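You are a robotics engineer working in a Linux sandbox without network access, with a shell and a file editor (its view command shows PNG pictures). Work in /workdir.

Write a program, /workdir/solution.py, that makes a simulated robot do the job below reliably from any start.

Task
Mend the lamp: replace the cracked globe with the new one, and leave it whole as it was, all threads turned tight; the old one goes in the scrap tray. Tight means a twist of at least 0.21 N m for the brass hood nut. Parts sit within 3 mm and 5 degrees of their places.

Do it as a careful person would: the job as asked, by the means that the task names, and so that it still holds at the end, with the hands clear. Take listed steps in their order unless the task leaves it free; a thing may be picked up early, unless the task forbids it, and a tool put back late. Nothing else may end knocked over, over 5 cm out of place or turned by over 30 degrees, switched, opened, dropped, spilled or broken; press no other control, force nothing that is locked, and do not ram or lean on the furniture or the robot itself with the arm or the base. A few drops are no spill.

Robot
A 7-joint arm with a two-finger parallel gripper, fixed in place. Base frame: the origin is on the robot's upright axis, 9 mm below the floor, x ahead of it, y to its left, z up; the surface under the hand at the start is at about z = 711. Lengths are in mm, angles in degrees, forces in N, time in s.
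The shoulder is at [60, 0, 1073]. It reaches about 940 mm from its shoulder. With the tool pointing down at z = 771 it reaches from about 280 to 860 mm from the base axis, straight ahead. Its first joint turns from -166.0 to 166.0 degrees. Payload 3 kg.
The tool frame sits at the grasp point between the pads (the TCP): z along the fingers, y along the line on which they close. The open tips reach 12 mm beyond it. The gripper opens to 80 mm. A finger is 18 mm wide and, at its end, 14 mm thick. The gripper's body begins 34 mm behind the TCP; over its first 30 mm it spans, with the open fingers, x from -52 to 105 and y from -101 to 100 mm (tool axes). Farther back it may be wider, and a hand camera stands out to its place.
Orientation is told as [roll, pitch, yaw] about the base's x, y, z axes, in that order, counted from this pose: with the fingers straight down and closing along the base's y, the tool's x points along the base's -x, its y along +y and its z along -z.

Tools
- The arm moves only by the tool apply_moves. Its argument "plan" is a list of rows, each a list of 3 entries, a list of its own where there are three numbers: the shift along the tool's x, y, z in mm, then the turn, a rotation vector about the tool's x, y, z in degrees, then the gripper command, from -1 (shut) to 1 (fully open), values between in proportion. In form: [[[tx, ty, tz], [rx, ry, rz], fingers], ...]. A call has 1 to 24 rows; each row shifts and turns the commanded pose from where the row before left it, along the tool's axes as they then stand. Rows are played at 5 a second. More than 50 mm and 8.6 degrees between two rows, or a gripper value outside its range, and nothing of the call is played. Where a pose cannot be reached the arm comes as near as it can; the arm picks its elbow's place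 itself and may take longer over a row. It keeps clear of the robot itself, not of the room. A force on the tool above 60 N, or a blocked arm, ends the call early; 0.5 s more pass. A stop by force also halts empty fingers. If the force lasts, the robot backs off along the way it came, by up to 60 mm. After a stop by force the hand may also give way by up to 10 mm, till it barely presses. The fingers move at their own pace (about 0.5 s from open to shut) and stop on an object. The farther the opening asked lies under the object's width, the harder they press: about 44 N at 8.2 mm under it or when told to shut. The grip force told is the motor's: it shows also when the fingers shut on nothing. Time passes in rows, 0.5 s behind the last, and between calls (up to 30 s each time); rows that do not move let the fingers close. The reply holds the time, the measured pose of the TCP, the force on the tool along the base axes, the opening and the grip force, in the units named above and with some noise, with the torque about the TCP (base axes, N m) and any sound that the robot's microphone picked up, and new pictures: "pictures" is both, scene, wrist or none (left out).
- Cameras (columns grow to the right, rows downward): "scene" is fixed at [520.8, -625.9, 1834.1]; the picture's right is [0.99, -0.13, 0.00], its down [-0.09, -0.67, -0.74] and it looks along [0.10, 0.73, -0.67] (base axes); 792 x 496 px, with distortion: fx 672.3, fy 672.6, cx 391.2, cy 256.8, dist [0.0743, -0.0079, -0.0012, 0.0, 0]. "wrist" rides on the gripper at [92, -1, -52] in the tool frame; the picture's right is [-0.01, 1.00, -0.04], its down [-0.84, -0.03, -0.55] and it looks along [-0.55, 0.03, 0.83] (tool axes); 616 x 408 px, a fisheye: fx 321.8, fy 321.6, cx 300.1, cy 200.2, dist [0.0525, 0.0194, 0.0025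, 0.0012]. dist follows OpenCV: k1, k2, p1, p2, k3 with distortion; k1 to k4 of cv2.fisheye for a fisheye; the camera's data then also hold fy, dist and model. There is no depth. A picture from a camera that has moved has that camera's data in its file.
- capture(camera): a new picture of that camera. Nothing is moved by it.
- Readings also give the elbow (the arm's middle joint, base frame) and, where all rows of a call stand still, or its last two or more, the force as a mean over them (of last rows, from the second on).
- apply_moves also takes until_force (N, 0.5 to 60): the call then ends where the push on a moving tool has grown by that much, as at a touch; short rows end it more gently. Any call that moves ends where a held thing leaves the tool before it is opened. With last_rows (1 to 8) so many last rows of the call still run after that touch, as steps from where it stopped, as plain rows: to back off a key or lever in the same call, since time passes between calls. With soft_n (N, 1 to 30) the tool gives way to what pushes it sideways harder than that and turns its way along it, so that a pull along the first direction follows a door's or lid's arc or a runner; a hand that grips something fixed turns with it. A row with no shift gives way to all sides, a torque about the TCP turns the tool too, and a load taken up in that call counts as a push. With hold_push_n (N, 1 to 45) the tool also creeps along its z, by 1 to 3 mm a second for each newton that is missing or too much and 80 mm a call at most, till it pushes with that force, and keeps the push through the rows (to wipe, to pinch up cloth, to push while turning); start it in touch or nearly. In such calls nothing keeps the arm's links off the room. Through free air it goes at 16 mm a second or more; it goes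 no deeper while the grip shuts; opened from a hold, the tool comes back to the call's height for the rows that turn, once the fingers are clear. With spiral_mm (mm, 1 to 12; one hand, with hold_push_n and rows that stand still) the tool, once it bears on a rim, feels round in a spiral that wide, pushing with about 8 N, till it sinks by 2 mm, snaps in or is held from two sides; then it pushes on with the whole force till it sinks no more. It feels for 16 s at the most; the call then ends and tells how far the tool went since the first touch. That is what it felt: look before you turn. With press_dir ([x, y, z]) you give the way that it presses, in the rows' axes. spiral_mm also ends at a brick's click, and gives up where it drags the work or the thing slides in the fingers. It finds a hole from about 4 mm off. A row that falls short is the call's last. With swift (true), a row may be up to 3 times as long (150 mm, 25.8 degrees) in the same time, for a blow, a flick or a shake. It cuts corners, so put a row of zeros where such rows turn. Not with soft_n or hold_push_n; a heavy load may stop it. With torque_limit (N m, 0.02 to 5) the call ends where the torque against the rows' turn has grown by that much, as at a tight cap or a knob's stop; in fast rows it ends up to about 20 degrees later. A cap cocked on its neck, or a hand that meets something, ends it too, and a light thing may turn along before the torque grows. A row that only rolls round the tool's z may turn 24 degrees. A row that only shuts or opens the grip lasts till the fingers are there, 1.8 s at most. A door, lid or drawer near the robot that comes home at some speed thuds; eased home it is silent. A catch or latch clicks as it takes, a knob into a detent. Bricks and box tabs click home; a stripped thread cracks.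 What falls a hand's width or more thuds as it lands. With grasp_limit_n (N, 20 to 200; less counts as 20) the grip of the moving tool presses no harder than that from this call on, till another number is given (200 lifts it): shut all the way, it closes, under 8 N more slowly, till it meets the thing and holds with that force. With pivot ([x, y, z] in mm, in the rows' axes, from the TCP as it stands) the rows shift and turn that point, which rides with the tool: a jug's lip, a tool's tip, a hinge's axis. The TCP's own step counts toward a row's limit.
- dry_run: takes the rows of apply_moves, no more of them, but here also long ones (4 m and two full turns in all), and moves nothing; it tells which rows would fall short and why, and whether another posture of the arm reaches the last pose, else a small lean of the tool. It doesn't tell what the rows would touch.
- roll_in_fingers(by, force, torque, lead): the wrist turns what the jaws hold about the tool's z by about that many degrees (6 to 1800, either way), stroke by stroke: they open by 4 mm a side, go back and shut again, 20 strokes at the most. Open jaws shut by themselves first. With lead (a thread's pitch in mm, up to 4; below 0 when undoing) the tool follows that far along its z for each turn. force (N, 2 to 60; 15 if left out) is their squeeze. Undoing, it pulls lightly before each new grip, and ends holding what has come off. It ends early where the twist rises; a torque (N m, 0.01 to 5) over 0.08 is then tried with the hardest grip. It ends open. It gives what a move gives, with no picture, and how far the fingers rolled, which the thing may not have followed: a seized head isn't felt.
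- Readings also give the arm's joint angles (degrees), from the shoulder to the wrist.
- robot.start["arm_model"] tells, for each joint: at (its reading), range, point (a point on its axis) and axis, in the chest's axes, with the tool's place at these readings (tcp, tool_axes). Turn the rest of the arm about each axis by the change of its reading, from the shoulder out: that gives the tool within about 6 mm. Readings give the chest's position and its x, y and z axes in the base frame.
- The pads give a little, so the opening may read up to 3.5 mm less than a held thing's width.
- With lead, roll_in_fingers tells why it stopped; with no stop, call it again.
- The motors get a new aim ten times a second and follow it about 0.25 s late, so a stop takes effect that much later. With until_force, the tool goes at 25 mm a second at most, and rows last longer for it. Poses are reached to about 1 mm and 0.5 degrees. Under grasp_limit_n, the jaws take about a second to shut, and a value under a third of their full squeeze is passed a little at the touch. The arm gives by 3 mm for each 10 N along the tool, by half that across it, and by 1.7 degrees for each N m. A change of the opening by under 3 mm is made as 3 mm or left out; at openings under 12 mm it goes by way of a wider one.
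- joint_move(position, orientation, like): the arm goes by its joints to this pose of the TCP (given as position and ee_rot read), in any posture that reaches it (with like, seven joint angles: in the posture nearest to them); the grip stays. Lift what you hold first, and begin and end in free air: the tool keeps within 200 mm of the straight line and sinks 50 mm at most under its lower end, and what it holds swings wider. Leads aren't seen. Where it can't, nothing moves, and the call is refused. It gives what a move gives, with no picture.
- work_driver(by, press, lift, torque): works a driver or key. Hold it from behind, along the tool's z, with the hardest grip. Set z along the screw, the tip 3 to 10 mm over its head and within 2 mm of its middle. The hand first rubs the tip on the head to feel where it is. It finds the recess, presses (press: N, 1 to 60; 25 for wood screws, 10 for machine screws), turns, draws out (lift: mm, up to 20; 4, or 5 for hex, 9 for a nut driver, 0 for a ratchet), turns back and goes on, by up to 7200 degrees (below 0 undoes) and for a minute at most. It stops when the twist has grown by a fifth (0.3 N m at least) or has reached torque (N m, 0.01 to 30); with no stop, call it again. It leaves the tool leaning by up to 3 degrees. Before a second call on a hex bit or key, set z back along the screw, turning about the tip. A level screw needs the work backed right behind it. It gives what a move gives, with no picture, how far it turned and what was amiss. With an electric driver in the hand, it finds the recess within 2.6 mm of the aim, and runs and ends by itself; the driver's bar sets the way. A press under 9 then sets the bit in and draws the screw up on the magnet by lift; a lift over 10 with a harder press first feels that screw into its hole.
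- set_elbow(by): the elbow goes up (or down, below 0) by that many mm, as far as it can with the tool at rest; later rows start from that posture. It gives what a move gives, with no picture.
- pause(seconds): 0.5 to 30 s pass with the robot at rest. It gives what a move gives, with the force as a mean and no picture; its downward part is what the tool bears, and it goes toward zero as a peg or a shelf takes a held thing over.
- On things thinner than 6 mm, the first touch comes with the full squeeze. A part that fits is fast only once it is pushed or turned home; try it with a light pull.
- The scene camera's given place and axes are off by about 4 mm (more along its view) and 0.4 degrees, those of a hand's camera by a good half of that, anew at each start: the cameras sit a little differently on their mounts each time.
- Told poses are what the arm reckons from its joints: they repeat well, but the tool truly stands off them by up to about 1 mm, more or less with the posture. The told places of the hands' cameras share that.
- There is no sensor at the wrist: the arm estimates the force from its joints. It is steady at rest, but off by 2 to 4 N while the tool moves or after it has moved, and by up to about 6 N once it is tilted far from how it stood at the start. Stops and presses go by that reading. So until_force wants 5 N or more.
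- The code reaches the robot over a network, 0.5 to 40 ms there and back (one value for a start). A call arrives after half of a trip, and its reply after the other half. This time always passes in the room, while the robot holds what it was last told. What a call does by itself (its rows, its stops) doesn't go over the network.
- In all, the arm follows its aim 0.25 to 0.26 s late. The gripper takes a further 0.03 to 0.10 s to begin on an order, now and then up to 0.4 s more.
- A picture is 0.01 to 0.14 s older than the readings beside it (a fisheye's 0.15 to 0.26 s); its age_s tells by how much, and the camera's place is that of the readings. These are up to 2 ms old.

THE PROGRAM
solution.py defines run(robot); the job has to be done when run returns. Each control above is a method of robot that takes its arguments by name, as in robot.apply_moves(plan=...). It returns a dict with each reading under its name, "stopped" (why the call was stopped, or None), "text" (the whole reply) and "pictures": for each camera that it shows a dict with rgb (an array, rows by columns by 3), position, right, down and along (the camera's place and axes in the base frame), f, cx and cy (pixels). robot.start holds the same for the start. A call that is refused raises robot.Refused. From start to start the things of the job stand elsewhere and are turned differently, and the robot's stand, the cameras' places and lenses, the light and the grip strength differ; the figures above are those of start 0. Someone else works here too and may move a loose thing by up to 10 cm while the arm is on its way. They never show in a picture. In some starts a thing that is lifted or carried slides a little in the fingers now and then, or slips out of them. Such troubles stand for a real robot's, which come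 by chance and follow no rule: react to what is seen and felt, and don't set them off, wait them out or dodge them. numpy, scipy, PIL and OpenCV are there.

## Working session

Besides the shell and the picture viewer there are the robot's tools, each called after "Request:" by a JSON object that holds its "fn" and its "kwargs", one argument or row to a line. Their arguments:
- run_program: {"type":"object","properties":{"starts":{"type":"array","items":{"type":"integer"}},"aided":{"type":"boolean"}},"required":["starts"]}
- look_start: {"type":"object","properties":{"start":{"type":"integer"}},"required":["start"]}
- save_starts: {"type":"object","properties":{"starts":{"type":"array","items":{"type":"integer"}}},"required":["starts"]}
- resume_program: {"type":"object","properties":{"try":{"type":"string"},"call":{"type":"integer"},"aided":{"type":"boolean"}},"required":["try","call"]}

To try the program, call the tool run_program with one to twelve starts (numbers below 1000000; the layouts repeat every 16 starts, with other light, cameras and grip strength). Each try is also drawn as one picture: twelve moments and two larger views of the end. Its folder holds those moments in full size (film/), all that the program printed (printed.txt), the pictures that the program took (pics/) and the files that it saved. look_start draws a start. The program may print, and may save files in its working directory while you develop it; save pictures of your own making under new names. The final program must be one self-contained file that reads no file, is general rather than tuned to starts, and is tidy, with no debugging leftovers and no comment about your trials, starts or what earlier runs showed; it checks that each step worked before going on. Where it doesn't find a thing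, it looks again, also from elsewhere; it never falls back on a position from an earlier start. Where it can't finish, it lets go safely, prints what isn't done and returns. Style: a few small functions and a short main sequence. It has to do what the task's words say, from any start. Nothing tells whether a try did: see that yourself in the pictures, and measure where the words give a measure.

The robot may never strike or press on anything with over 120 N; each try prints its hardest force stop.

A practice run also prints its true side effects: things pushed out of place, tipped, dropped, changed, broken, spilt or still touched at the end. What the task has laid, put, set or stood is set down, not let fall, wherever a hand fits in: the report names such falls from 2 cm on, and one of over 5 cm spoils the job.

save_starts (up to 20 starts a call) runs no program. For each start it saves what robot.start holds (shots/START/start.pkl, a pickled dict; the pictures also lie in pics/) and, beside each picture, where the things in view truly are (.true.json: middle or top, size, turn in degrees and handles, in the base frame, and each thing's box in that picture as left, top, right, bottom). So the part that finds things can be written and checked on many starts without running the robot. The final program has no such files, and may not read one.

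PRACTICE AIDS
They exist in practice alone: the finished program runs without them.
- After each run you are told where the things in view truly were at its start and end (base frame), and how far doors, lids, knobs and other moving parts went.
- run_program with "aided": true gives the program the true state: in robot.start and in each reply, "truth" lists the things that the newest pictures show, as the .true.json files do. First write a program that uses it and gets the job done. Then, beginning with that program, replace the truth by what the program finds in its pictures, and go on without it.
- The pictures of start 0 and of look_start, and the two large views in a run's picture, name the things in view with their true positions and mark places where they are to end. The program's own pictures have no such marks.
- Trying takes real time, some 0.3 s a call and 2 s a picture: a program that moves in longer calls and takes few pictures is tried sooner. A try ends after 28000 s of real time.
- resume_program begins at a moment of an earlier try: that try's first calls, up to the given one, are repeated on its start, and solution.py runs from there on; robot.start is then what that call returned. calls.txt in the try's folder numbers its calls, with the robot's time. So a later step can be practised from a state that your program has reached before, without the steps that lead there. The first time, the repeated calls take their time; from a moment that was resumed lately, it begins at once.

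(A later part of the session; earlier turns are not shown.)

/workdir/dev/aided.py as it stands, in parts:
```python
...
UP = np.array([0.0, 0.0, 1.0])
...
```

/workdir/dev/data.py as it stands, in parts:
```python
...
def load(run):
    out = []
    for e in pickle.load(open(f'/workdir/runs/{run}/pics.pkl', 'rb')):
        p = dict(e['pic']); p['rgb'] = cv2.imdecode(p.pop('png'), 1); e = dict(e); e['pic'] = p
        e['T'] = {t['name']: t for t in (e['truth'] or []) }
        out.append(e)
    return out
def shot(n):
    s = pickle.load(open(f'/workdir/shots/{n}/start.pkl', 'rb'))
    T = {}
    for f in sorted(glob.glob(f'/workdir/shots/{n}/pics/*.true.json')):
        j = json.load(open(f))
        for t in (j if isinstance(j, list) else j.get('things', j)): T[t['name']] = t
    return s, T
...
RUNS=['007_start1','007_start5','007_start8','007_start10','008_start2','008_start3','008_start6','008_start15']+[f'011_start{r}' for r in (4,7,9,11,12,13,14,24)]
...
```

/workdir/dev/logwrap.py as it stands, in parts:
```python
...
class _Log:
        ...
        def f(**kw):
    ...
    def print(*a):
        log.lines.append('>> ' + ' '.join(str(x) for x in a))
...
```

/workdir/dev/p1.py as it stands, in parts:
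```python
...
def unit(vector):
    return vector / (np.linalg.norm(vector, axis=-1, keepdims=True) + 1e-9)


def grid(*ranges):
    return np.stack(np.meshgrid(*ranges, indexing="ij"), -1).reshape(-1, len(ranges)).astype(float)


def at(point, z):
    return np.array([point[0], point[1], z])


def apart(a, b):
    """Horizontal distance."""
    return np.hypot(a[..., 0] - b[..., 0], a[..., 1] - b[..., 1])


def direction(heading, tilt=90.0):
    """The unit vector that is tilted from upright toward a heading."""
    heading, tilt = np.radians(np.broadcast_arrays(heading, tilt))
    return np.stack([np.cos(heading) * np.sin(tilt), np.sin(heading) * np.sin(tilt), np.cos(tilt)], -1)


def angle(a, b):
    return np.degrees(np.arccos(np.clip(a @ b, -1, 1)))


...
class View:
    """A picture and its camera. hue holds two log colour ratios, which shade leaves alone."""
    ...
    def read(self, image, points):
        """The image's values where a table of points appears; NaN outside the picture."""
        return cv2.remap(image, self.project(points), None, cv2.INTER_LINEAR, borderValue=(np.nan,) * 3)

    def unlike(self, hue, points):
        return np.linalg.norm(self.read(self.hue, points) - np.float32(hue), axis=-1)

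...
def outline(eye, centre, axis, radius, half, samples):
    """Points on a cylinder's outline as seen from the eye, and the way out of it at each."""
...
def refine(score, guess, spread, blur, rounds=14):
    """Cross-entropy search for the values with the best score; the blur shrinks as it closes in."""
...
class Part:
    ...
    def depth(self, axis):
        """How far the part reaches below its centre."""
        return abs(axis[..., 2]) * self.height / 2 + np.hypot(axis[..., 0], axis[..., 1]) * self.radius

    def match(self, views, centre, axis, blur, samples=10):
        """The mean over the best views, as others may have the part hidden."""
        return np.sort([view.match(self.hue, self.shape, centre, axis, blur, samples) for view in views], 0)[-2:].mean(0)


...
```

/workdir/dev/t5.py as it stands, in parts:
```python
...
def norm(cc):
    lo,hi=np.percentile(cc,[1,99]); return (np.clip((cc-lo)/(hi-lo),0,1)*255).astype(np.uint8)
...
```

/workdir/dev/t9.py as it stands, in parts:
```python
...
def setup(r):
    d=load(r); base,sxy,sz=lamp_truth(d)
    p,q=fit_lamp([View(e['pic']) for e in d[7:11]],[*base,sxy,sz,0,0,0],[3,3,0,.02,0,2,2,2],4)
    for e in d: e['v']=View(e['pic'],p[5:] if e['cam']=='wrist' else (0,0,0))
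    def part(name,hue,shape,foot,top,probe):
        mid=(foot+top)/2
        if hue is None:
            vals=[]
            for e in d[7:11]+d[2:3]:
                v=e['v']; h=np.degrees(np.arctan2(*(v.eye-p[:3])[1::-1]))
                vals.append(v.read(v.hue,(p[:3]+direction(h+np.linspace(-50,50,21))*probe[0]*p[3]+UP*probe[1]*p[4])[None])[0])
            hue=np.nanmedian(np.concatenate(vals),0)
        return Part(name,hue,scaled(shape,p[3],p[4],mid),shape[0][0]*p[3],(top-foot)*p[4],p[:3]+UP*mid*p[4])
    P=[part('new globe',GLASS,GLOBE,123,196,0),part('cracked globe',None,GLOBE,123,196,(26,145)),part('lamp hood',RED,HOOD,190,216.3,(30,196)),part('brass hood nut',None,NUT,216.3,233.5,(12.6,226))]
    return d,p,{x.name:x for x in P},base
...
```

View /workdir/pics/z.png

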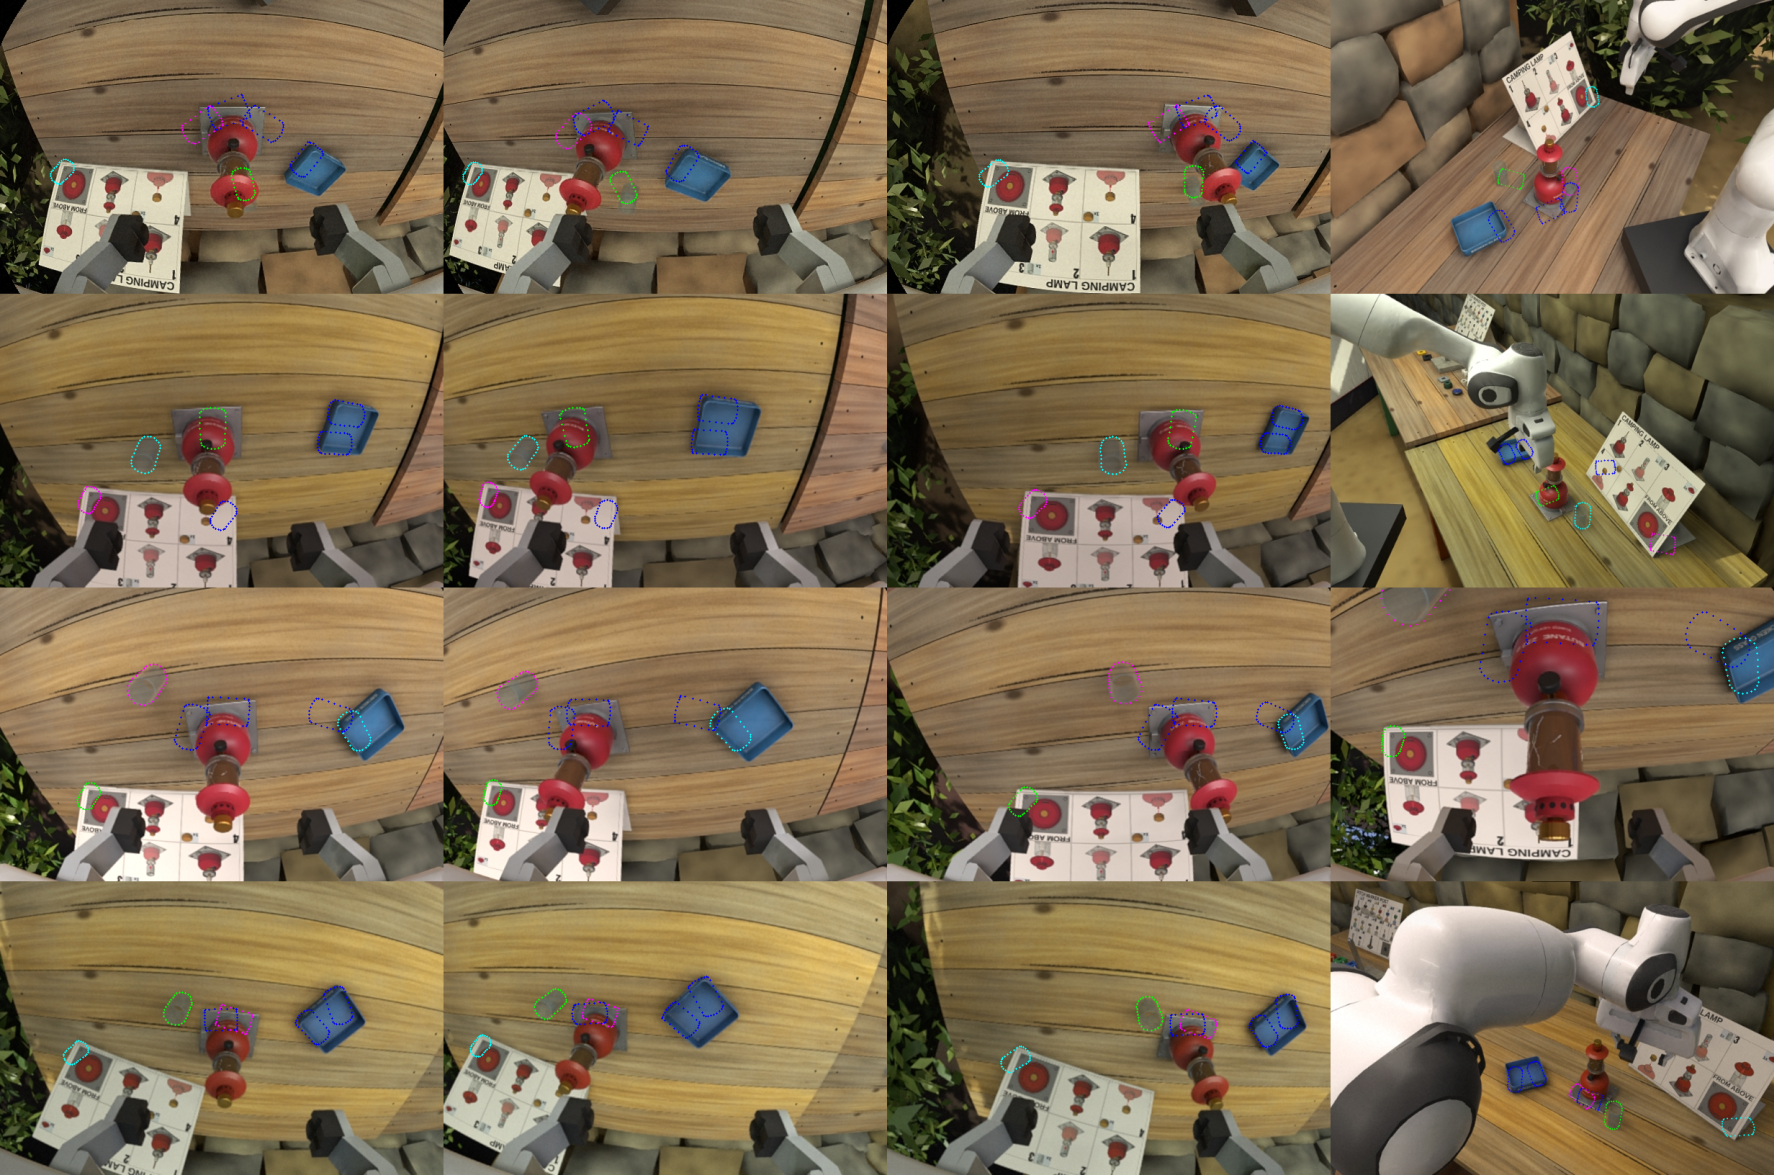

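```bash
cd /workdir/dev && cat > t11.py <<'EOF'
from t9 import *
import dataclasses
S={r:setup(r) for r in RUNS}
for r,(d,p,P,b) in S.items():
    S[r]=([e for e in d[:6] if 'survey' in e['where']],p,P,[e['T']['new globe'] for e in d[:6] if 'new globe' in e['T']][-1]); 
pickle.dump(S,open('/tmp/S.pkl','wb'))
EOF
cat > t11.py <<'EOF'
from t9 import *
import dataclasses,os
if not os.path.exists('/tmp/S.pkl'):
    S={}
    for r in RUNS:
        d,p,P,b=setup(r)
        S[r]=([e['v'] for e in d[:6] if 'survey' in e['where'] and e['cam']=='wrist']+[d[0]['v']],p,P,[e['T']['new globe'] for e in d[:6] if 'new globe' in e['T']][-1])
    pickle.dump(S,open('/tmp/S.pkl','wb'))
S=pickle.load(open('/tmp/S.pkl','rb'))
def mk(fn):
    def match(self, hue, shape, centre, axis, blur, samples=10):
        centre, axis, scores = np.reshape(centre, (-1, 1, 3)), np.reshape(axis, (-1, 1, 3)), []
        for radius, foot, top in shape:
            middle = centre + axis * (foot + top) / 2
            points, outward = outline(self.eye, middle, axis, radius, (top - foot) / 2, samples)
            band = blur + 1.3 * np.linalg.norm(middle - self.eye, axis=-1, keepdims=True) / self.lens["f"]
            scores.append(np.nan_to_num(fn(self.unlike(hue, points + band * outward), self.unlike(hue, points - band * outward))).mean(1))
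        return np.mean(scores, 0)
    return match
F={'k.03':lambda o,i:(o-i)/(abs(o-i)+.03),'clip':lambda o,i:np.clip((o-i)/.08,-1,1),'clip2':lambda o,i:np.clip((o-i-.04)/.04,-1,1)}
for name,fn in F.items():
  for top in (2,3):
    View.match=mk(fn); out=[]
    for r,(V,p,P,T) in S.items():
        part=P['new globe']; part=dataclasses.replace(part,shape=part.shape[:1])
        places=p[:3]+grid(np.arange(-500,500,6),np.arange(-500,500,6),[0]); places=places[(apart(places,p)>75)&(apart(places,np.array([60,0]))<950)]
        s=np.sort([v.match(part.hue,part.shape,places+UP*part.height/2,UP,5,6) for v in V],0)[-top:].mean(0)
        near=apart(places,np.array(T['centre']))<30
        out.append((s[near].max(),s[~near].max()))
    out=np.array(out); print(name,top); print(out[:,0]); print(out[:,0]-out[:,1])
EOF
python t11.py
```

```text
k.03 2
[0.9  0.91 0.89 0.91 0.91 0.9  0.89 0.9  0.94 0.92 0.87 0.9  0.87 0.9  0.93 0.91]
[0.18 0.15 0.24 0.17 0.19 0.22 0.18 0.17 0.24 0.22 0.2  0.21 0.23 0.26 0.25 0.21]
k.03 3
[0.89 0.91 0.85 0.9  0.91 0.89 0.88 0.9  0.94 0.92 0.86 0.89 0.87 0.89 0.93 0.86]
[0.29 0.18 0.31 0.2  0.28 0.28 0.19 0.2  0.29 0.31 0.3  0.24 0.29 0.29 0.28 0.22]
clip 2
[1. 1. 1. 1. 1. 1. 1. 1. 1. 1. 1. 1. 1. 1. 1. 1.]
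[0.22 0.18 0.27 0.17 0.22 0.27 0.22 0.22 0.25 0.23 0.28 0.25 0.28 0.3  0.23 0.22]
clip 3
[1.   1.   0.96 1.   1.   1.   1.   1.   1.   1.   1.   1.   1.   1.   1.   0.95]
[0.36 0.22 0.35 0.24 0.31 0.35 0.25 0.28 0.3  0.36 0.4  0.31 0.38 0.34 0.29 0.22]
clip2 2
[1. 1. 1. 1. 1. 1. 1. 1. 1. 1. 1. 1. 1. 1. 1. 1.]
[0.34 0.25 0.5  0.3  0.4  0.48 0.33 0.33 0.43 0.41 0.46 0.35 0.5  0.48 0.39 0.31]
clip2 3
[1.   1.   0.94 1.   1.   1.   1.   1.   1.   1.   1.   1.   1.   1.   1.   0.9 ]
[0.56 0.29 0.62 0.43 0.59 0.61 0.46 0.47 0.49 0.56 0.58 0.43 0.57 0.57 0.51 0.32]
```

```bash
cd /workdir/dev && python - <<'EOF'
s=open('p1.py').read()
s=s.replace("""points - band * outward)
            scores.append(np.nan_to_num(step / (abs(step) + K)).mean(1))
        return np.mean(scores, 0)
K = 0.1
""","""points - band * outward) - 0.04
            scores.append(np.nan_to_num(step / (abs(step) + 0.3 / (1 + 3 * blur)), nan=-0.2).mean(1))
        return np.mean(scores, 0)

""")
s=s[:s.index("    def match(self, views, centre")]+'''    def match(self, views, centre, axis, blur):
        """How sharply each pose fits."""
        return np.sort([view.match(self.hue, self.shape, centre, axis, blur) for view in views], 0)[-3:].mean(0)

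    def shows(self, views, centre, axis, slack=0.12):
        """How much of the main outline shows in each pose, in the views that hide it least."""
        scores = [view.match(self.hue, self.shape[:1], centre, axis, slack * self.radius, 6) for view in views]
        return np.sort(scores, 0)[-3:].mean(0)


def fit_resting(views, part, place, spread):
    """Fit a part that stands or lies near a place on a level surface: score, centre and axis."""
    def pose(trials):
        axis = direction(trials[..., 2], trials[..., 3])
        return np.stack([trials[..., 0], trials[..., 1], place[2] + part.depth(axis)], -1), axis
    fits = [refine(lambda trials, blur: part.match(views, *pose(trials), blur), [*place[:2], heading, tilt],
                   [spread, spread, 30, 0], 0.25 * part.radius)
            for heading, tilt in ((0, 0), (0, 90), (90, 90), (180, 90), (270, 90))]
    global LAST; LAST = np.array([[f[1], part.shows(views, *pose(f[0]))[0], part.shows(views, *pose(f[0]), 0.04)[0]] for f in fits])
    values, score = max(fits, key=lambda fit: fit[1])
    return part.shows(views, *pose(values))[0], *pose(values)


def scan_table(views, part, places):
    """The likeliest poses of a part among many places, best first."""
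    score, fits = part.shows(views, places + UP * part.height / 2, UP, 0.35), []
    for _ in range(5):
        place = places[score.argmax()]
        score[apart(places, place) < 3 * part.radius] = -1
        fits.append(fit_resting(views, part, place, 0.3 * part.radius))
    return sorted(fits, key=lambda fit: -fit[0])
'''
open('p1.py','w').write(s)
EOF
cat > t12.py <<'EOF'
from t9 import *
rng=np.random.default_rng(1)
for r in RUNS[int(sys.argv[1])::2]:
    d,p,P,base=setup(r); off=p[:3]-base
    for i,e in enumerate(d):
        w=e['where'].split(':')[-1]
        if e['cam']!='wrist' or not w.startswith(('near','fallen','parked')): continue
        if r.startswith('008') and w=='near new': continue
        n={'new':'new globe','nut':'brass hood nut','hood':'lamp hood','old':'cracked globe'}.get(w.split(' ',1)[1],w.split(' ',1)[1])
        t=e['T'].get(n)
        if not t: continue
        c=np.array(t['centre'])+off; v=e['v']; dist=np.linalg.norm(c-v.eye)
        if dist>(345 if t['tilt'] or 'cracked' in n else 215): continue
        part=P[n]; s,cc,a=fit_resting([v],part,at(c+rng.normal(size=3)*4,p[2]+4*(w=='parked old')),8); L=p1.LAST
        print(r,i,w[:16],t['tilt'],round(dist),'|',(cc-c)[:2],int(angle(a,UP)),round(s,2),L[0],L[1:][L[1:,0].argmax()])
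EOF
(python t12.py 0 > /tmp/a & python t12.py 1 > /tmp/b; wait); sort -k4,4 -s /tmp/a /tmp/b | sed 's/_start/_/; s/  */ /g' | awk '!(($4=="hood"||$4=="lamp"||$4=="nut") && $3!="fallen" && NR%3)'
```

```text
007_1 42 near brass hood 0 197 | [-0.27 -0.76] 0 0.88 [0.48 0.88 0.76] [0.29 0.77 0.56]
007_1 43 near brass hood 0 154 | [-12.78 17.38] 90 -0.08 [-0.05 -0.19 -0.11] [-0.01 -0.08 -0. ]
007_8 42 near brass hood 0 184 | [0.89 1.64] 0 0.9 [0.47 0.9 0.76] [0.35 0.7 0.58]
007_8 43 near brass hood 0 122 | [1.64 1.22] 0 0.91 [0.5 0.91 0.8 ] [0.45 0.91 0.77]
008_2 48 near brass hood 0 196 | [ 0.16 -0.6 ] 0 0.81 [0.39 0.81 0.65] [0.27 0.78 0.55]
008_2 49 near brass hood 0 135 | [0.42 0.19] 0 0.87 [0.42 0.87 0.72] [0.37 0.86 0.68]
008_6 48 near brass hood 0 192 | [-0.34 -0.32] 0 0.84 [0.34 0.84 0.65] [0.22 0.79 0.5 ]
008_6 49 near brass hood 0 132 | [0.11 1.31] 0 0.89 [0.41 0.89 0.74] [0.39 0.9 0.74]
011_4 15 fallen brass hoo 180 201 | [-2.11 1.03] 0 0.52 [0.26 0.52 0.48] [0.13 0.44 0.3 ]
011_4 16 fallen brass hoo 180 201 | [ 0.16 -1.48] 0 0.66 [0.27 0.66 0.53] [0.15 0.6 0.3 ]
011_9 15 fallen brass hoo 180 338 | [-0.05 0.6 ] 0 0.84 [0.4 0.84 0.67] [0.26 0.68 0.48]
011_9 16 fallen brass hoo 180 338 | [ 0.36 -0.89] 0 0.84 [0.38 0.84 0.66] [0.24 0.74 0.48]
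011_14 15 fallen brass hoo 86 340 | [-1.92 2.27] 90 0.77 [0.26 0.81 0.53] [0.42 0.77 0.63]
011_14 16 fallen brass hoo 86 339 | [-3.01 1.73] 90 0.92 [0.44 0.89 0.69] [0.55 0.92 0.8 ]
007_5 42 near brass hood 0 202 | [0.87 0.28] 0 0.86 [0.42 0.86 0.72] [0.25 0.76 0.53]
007_5 43 near brass hood 0 140 | [-1.31 -1.25] 0 0.91 [0.48 0.91 0.8 ] [0.36 0.9 0.73]
007_10 42 near brass hood 0 195 | [-0.33 -0.68] 0 0.7 [0.25 0.7 0.5 ] [0.16 0.64 0.38]
007_10 43 near brass hood 0 132 | [0.9 1.06] 0 0.82 [0.35 0.82 0.65] [0.33 0.83 0.63]
008_3 48 near brass hood 0 188 | [-0.02 -1.47] 0 0.88 [0.47 0.88 0.75] [0.33 0.68 0.57]
008_3 49 near brass hood 0 125 | [ 1.82 -0.62] 0 0.92 [0.54 0.92 0.83] [0.48 0.92 0.8 ]
011_7 15 fallen brass hoo 86 200 | [-1.59 -0.73] 90 0.73 [0.13 0.56 0.32] [0.32 0.73 0.56]
011_7 16 fallen brass hoo 86 201 | [-3.28 -2.5 ] 90 0.75 [0.24 0.71 0.47] [0.34 0.75 0.56]
011_4 31 fallen cracked g 0 309 | [-4.41 1.73] 0 0.1 [0.04 0.1 0.08] [ 0. 0.08 -0.07]
011_4 32 fallen cracked g 0 309 | [ 1.53 -12.43] 90 0.18 [ 0.02 -0.12 -0.05] [0.03 0.18 0.07]
011_9 31 fallen cracked g 90 185 | [ -1.56 -13.94] 90 -0.54 [-0.03 -0.22 -0.03] [-0. -0.54 -0.26]
011_9 32 fallen cracked g 90 186 | [11. 2.88] 90 -0.13 [-0.07 -0.39 -0.27] [-0.03 -0.13 -0.23]
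011_12 29 fallen cracked g 90 194 | [-2.05 -0.45] 90 -0.06 [-0.07 -0.18 -0.18] [ 0.08 -0.06 0.23]
011_12 30 fallen cracked g 90 195 | [ 0.48 -1.13] 90 0.23 [-0.05 -0. 0.03] [0.09 0.23 0.16]
011_7 31 fallen cracked g 0 293 | [-3. -2.08] 0 0.69 [0.11 0.69 0.43] [0.06 0.19 0.09]
011_7 32 fallen cracked g 0 292 | [-3.42 -1.32] 0 0.75 [0.08 0.75 0.39] [0.05 0.11 0.02]
008_2 20 parked hood 0 168 | [-0.79 -0.56] 0 0.99 [0.47 0.99 0.96] [0.19 0.39 0.32]
007_10 20 parked hood 0 148 | [-1.1 -0.52] 0 0.98 [0.46 0.98 0.95] [ 0.12 0.14 -0.02]
007_1 36 near lamp hood 0 201 | [-1.51 -1.01] 0 0.98 [0.33 0.98 0.96] [0.12 0.26 0.03]
007_8 37 near lamp hood 0 124 | [0.59 0.19] 0 0.99 [0.38 0.99 0.96] [ 0.09 0.16 -0.26]
008_6 42 near lamp hood 0 196 | [-1.47 -0.57] 0 0.99 [0.34 0.99 0.96] [0.15 0.35 0.33]
011_9 23 fallen lamp hood 10 326 | [ 0.41 -1.91] 0 0.99 [0.37 0.99 0.95] [0.22 0.54 0.42]
011_9 24 fallen lamp hood 10 327 | [ 0.45 -1.6 ] 0 0.99 [0.39 0.99 0.96] [0.2 0.15 0.13]
007_10 36 near lamp hood 0 200 | [-0.56 -0.56] 0 0.98 [0.4 0.98 0.95] [0.18 0.54 0.25]
008_3 43 near lamp hood 0 130 | [ 1.47 -1.02] 0 0.99 [0.36 0.99 0.86] [ 0.12 -0.04 -0.1 ]
007_1 28 near new 0 202 | [ 0.65 -0.58] 0 0.69 [0.26 0.69 0.52] [0.13 0.28 0.12]
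007_1 29 near new 0 155 | [0.96 1.11] 0 0.82 [0.25 0.82 0.55] [0.11 0.27 0.17]
007_8 28 near new 0 191 | [1.64 1.8 ] 0 0.49 [0.22 0.49 0.35] [ 0.1 -0.02 0.11]
007_8 29 near new 0 144 | [ 0.51 -0.63] 0 0.71 [0.11 0.71 0.26] [0.09 0.4 0.25]
007_5 28 near new 0 201 | [1.61 0.35] 0 0.88 [0.25 0.88 0.68] [0.13 0.33 0.26]
007_5 29 near new 0 157 | [ 1.72 -0.8 ] 0 0.72 [0.2 0.72 0.6 ] [ 0.05 -0.04 -0.08]
007_10 28 near new 0 191 | [-0.18 1.46] 0 0.8 [0.19 0.8 0.56] [ 0.13 -0.01 0.03]
007_10 29 near new 0 145 | [-0.82 -0.48] 0 0.87 [0.27 0.87 0.65] [0.11 0.54 0.28]
007_1 15 parked nut 0 143 | [ 0.44 -0.24] 0 0.9 [0.51 0.9 0.79] [0.45 0.91 0.77]
008_6 15 parked nut 0 146 | [0.01 0.08] 0 0.87 [0.37 0.87 0.7 ] [0.34 0.87 0.7 ]
008_3 15 parked nut 0 136 | [ 0.39 -1.57] 0 0.91 [0.51 0.91 0.8 ] [0.44 0.91 0.76]
007_1 26 parked old 0 174 | [-0.4 -0.83] 0 0.84 [0.56 0.84 0.82] [0.18 0.53 0.36]
007_8 26 parked old 0 155 | [1.62 1.12] 0 0.85 [0.35 0.85 0.75] [0.27 0.69 0.48]
008_2 28 parked old 0 215 | [-1.15 -0.19] 0 0.76 [0.61 0.76 0.89] [0.18 0.23 0.09]
008_6 28 parked old 0 186 | [-0.72 -0.8 ] 0 0.5 [0.53 0.5 0.87] [0.12 0.42 0.26]
007_5 26 parked old 90 193 | [2.43 1.16] 90 0.55 [0.01 0.39 0.15] [0.29 0.55 0.53]
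007_10 26 parked old 0 248 | [10.31 12.59] 90 -0.54 [-0.16 -0.14 -0.19] [ 0.05 -0.54 -0.21]
008_3 28 parked old 0 195 | [-0.21 -2.23] 0 0.93 [0.66 0.93 0.93] [0.23 0.59 0.43]
```

```bash
cd /workdir/dev && cat > t13.py <<'EOF'
from t9 import *
import os
if not os.path.exists('/tmp/O.pkl'):
    O=[]
    for r in RUNS:
        d,p,P,base=setup(r); off=p[:3]-base; n='cracked globe'
        for i,e in enumerate(d):
            w=e['where'].split(':')[-1]
            if e['cam']=='wrist' and w in ('fallen '+n,'over old') and n in e['T']: O.append((r,i,w,e['v'],P[n],np.array(e['T'][n]['centre'])+off,e['T'][n]['tilt'],p))
    pickle.dump(O,open('/tmp/O.pkl','wb'))
O=pickle.load(open('/tmp/O.pkl','rb'))
seen=set()
for r,i,w,v,part,c,tilt,p in O:
    if w=='over old' and r not in seen:
        seen.add(r)
        ring=c+UP*part.height/2+direction(np.arange(0,360,10))*(part.radius-1.2)
        print(r,'ring',np.nanmedian(v.read(v.hue,ring[None])[0],0),'side',part.hue,'table',np.median(v.hue[30:200,60:550],(0,1)))
    elif w!='over old':
        h=v.read(v.hue,(c+np.random.randn(50,3)*8)[None])[0]
        if np.isfinite(h).all() and i in (28,30,32): print('   ',i,tilt,np.median(h,0),np.nanmedian(v.read(v.hue,(c+direction(np.arange(0,360,10))*60)[None])[0],0))
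EOF
python t13.py
```

```text
007_start1 ring [0.74 0.4 ] side [0.63 0.2 ] table [0.47 0.11]
007_start5 ring [0.69 0.43] side [0.49 0.21] table [0.51 0.15]
007_start8 ring [0.65 0.43] side [0.45 0.21] table [0.33 0.22]
007_start10 ring [0.47 0.48] side [0.35 0.3 ] table [0.25 0.34]
008_start2 ring [0.75 0.53] side [0.65 0.37] table [0.41 0.36]
008_start3 ring [0.72 0.6 ] side [0.64 0.32] table [0.32 0.43]
008_start6 ring [0.61 0.24] side [0.61 0.2 ] table [0.37 0.34]
008_start15 ring [0.51 0.47] side [0.38 0.3 ] table [0.25 0.22]
011_start4 ring [0.6  0.32] side [0.45 0.11] table [0.56 0.12]
    30 0 [0.55 0.28] [0.71 0.15]
    32 0 [0.51 0.08] [0.67 0.16]
011_start7 ring [0.23 0.32] side [0.41 0.4 ] table [0.22 0.47]
    30 0 [0.32 0.44] [0.27 0.65]
    32 0 [0.25 0.45] [0.29 0.66]
011_start9 ring [0.68 0.33] side [0.49 0.15] table [0.34 0.18]
    30 90 [0.62 0.27] [0.4  0.27]
    32 90 [0.68 0.32] [0.32 0.18]
011_start11 ring [0.55 0.54] side [0.47 0.38] table [0.23 0.45]
011_start12 ring [0.71 0.33] side [0.62 0.21] table [0.36 0.24]
    28 90 [0.64 0.25] [0.39 0.34]
    30 90 [0.77 0.35] [0.41 0.32]
011_start13 ring [0.58 0.39] side [0.41 0.13] table [0.21 0.31]
    30 90 [0.59 0.38] [0.25 0.42]
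011_start24 ring [0.74 0.35] side [0.58 0.23] table [0.43 0.12]
```

```bash
cd /workdir/dev && cat > t14.py <<'EOF'
from t9 import *
import dataclasses
O=pickle.load(open('/tmp/O.pkl','rb'))
def match(self, hue, shape, centre, axis, blur, samples=10):
    centre, axis, scores = np.reshape(centre, (-1, 1, 3)), np.reshape(axis, (-1, 1, 3)), []
    for radius, foot, top in shape:
        middle = centre + axis * (foot + top) / 2
        points, outward = outline(self.eye, middle, axis, radius, (top - foot) / 2, samples)
        band = blur + 1.3 * np.linalg.norm(middle - self.eye, axis=-1, keepdims=True) / self.lens["f"]
        ch = self.read(self.c3, points - band * outward) - self.read(self.c3, points + band * outward)
        ch = np.nan_to_num(ch)
        way = unit((ch/(np.linalg.norm(ch,axis=-1,keepdims=True)+.05)).mean(1, keepdims=True))
        step = (ch*way).sum(-1) - 0.04
        scores.append((step / (abs(step) + 0.3 / (1 + 3 * blur))).mean(1))
    return np.mean(scores, 0)
View.match=match
for wb in (0.05,0.12):
    print(wb)
    for r in RUNS[8:]:
        X=[o for o in O if o[0]==r and o[2]!='over old']
        if not X: continue
        for o in X: o[3].c3=o[3].light@np.float32([[2,0,wb],[-2,1,wb],[0,-1,wb]])
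        _,_,_,_,part,c,tilt,p=X[-1]
        if c[2]<p[2]: continue
        V=[o[3] for o in X]
        places=p[:3]+grid(np.arange(-650,500,9),np.arange(-500,500,9),[0]); places=places[(apart(places,p)>75)&(apart(places,np.array([60,0]))<950)]
        f=scan_table(V,part,places)
        print(r,tilt,len(V),[(int(apart(x[1],c)),round(float(x[0]),2)) for x in f],end=' | ')
        s,cc,a=fit_resting(V[-2:],part,at(c+3,p[2]),8); print(cc-c,int(angle(a,UP)),round(s,2))
EOF
python t14.py
```

```text
0.05
011_start4 0 4 [(224, 0.93), (0, 0.82), (484, 0.6), (352, 0.5), (289, 0.3)] | [0.12 0.11 0.27] 0 0.83
011_start7 0 4 [(1, 0.83), (313, 0.81), (173, 0.48), (199, 0.11), (214, -0.11)] | [-0.57 -1.09  0.72] 0 0.83
011_start9 90 4 [(687, 0.35), (479, 0.34), (506, 0.23), (461, 0.2), (241, 0.02)] | [-1.38  0.02 -0.05] 90 0.88
011_start12 90 4 [(1, 0.84), (106, 0.83), (267, 0.31), (431, 0.27), (189, 0.24)] | [-1.18 -1.31  0.91] 90 0.85
011_start13 90 2 [(277, 0.88), (643, 0.47), (330, 0.42), (615, 0.27), (171, 0.01)] | [-0.22 -1.75  0.3 ] 90 0.27
011_start24 90 2 [(730, 0.84), (469, 0.79), (394, 0.6), (819, 0.43), (713, 0.34)] | [18.33 -8.07 12.52] 0 0.07
0.12
011_start4 0 4 [(224, 0.93), (0, 0.83), (352, 0.49), (289, 0.31), (368, 0.24)] | [0.13 0.17 0.27] 0 0.83
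011_start7 0 4 [(1, 0.84), (313, 0.81), (172, 0.47), (197, 0.12), (201, -0.13)] | [-0.57 -1.13  0.72] 0 0.83
011_start9 90 4 [(447, 0.5), (687, 0.35), (514, 0.19), (614, 0.11), (297, 0.06)] | [-1.38  0.   -0.05] 90 0.87
011_start12 90 4 [(1, 0.85), (106, 0.83), (188, 0.23), (428, 0.23), (450, 0.08)] | [-1.13 -1.28  0.91] 90 0.86
011_start13 90 2 [(277, 0.88), (643, 0.49), (334, 0.35), (602, 0.34), (172, -0.0)] | [-0.32 -1.67  0.3 ] 90 0.27
011_start24 90 2 [(730, 0.85), (469, 0.79), (394, 0.61), (821, 0.5), (712, 0.42)] | [ 9.77  3.67 12.52] 0 0.12
```

```bash
cd /workdir/dev && cat > t15.py <<'EOF'
from t9 import *
ims=[]
for n in range(16):
    s,T=data.shot(n); v=View(s['pictures']['scene']); sh=np.add(s['chest position'],s['arm_model']['point'][0])
    g=grid(np.arange(400,-400,-4),np.arange(400,-400,-4),[-333]).reshape(200,200,3)+sh
    im=np.nan_to_num(v.read(np.float32(v.lens['rgb']),g)).astype(np.uint8)
    for R in (200,300): cv2.circle(im,(100,100),R//4,(0,255,0),1)
    ims.append(im)
S=pickle.load(open('/tmp/S.pkl','rb'))
def card_columns(views, places, inward):
    lines = places[:, None] + np.arange(0, 130, 10)[:, None] * inward
    votes = []
    for view in views:
        blue = view.light[..., 2]
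        paper = (blue > np.median(blue) + 0.35) & (np.linalg.norm(view.hue, axis=-1) < 0.45)
        paper = cv2.morphologyEx(np.float32(paper), cv2.MORPH_OPEN, np.ones((2, 2)))
        votes.append(view.read(cv2.morphologyEx(paper, cv2.MORPH_CLOSE, np.ones((35, 35))), lines) > 0.5)
    card = np.sum(votes, 0) >= 2
    return np.column_stack([places[:, :2], np.full(len(places), 7), places[:, 2] + 23 * card.sum(1)])[card[:, 0]]
for r,(V,p,P,T) in S.items():
    places=p[:3]+grid(np.arange(-450,450,12),np.arange(-450,450,12),[0]); places=places[(apart(places,p)>120)]
    C=card_columns(V[:3],places,unit(at([60,0],p[2])-p[:3]))
    g=grid(np.arange(450,-450,-4.5),np.arange(450,-450,-4.5),[0]).reshape(200,200,3)+p[:3]
    im=np.nan_to_num(V[0].read(np.float32(V[0].lens['rgb']),g)).astype(np.uint8)
    f=lambda q:(int((450-q[1]+p[1])/4.5),int((450-q[0]+p[0])/4.5))
    for c in C: h=(c[3]-p[2])/300; cv2.circle(im,f(c),1,(int(255*h),0,int(255*(1-h))),-1)
    L=[e['T']['leaflet'] for e in load(r) if 'leaflet' in e['T']]
    if L:
        L=L[0]; u,w=direction(L['yaw']),direction(L['yaw']+90)
        cv2.polylines(im,[np.array([f(L['centre']+a*u*L['size'][0]/2+b*w*L['size'][1]/2) for a,b in ((1,1),(1,-1),(-1,-1),(-1,1))])],True,(0,255,0)); print(L['size'],L['foot_top_z'],end='; ')
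    ims.append(im)
data.grid(ims,8)
EOF
python t15.py
```

```text
[430.0, 200.0, 249.0] [749.0, 998.0]; [462.0, 214.0, 280.0] [820.0, 1100.0]; [404.0, 191.0, 271.0] [647.0, 917.0]; [383.0, 190.0, 241.0] [680.0, 921.0]; [387.0, 177.0, 230.0] [682.0, 912.0]; [418.0, 186.0, 266.0] [708.0, 974.0]; [422.0, 180.0, 247.0] [655.0, 903.0]; [414.0, 180.0, 262.0] [672.0, 934.0]; [462.0, 217.0, 280.0] [755.0, 1035.0]; [420.0, 173.0, 243.0] [736.0, 979.0]; [475.0, 218.0, 297.0] [717.0, 1013.0]; [426.0, 172.0, 244.0] [670.0, 914.0]; [482.0, 199.0, 266.0] [777.0, 1042.0]; [435.0, 205.0, 282.0] [828.0, 1109.0]; [482.0, 193.0, 294.0] [799.0, 1093.0]; [404.0, 191.0, 271.0] [647.0, 917.0]; 
```

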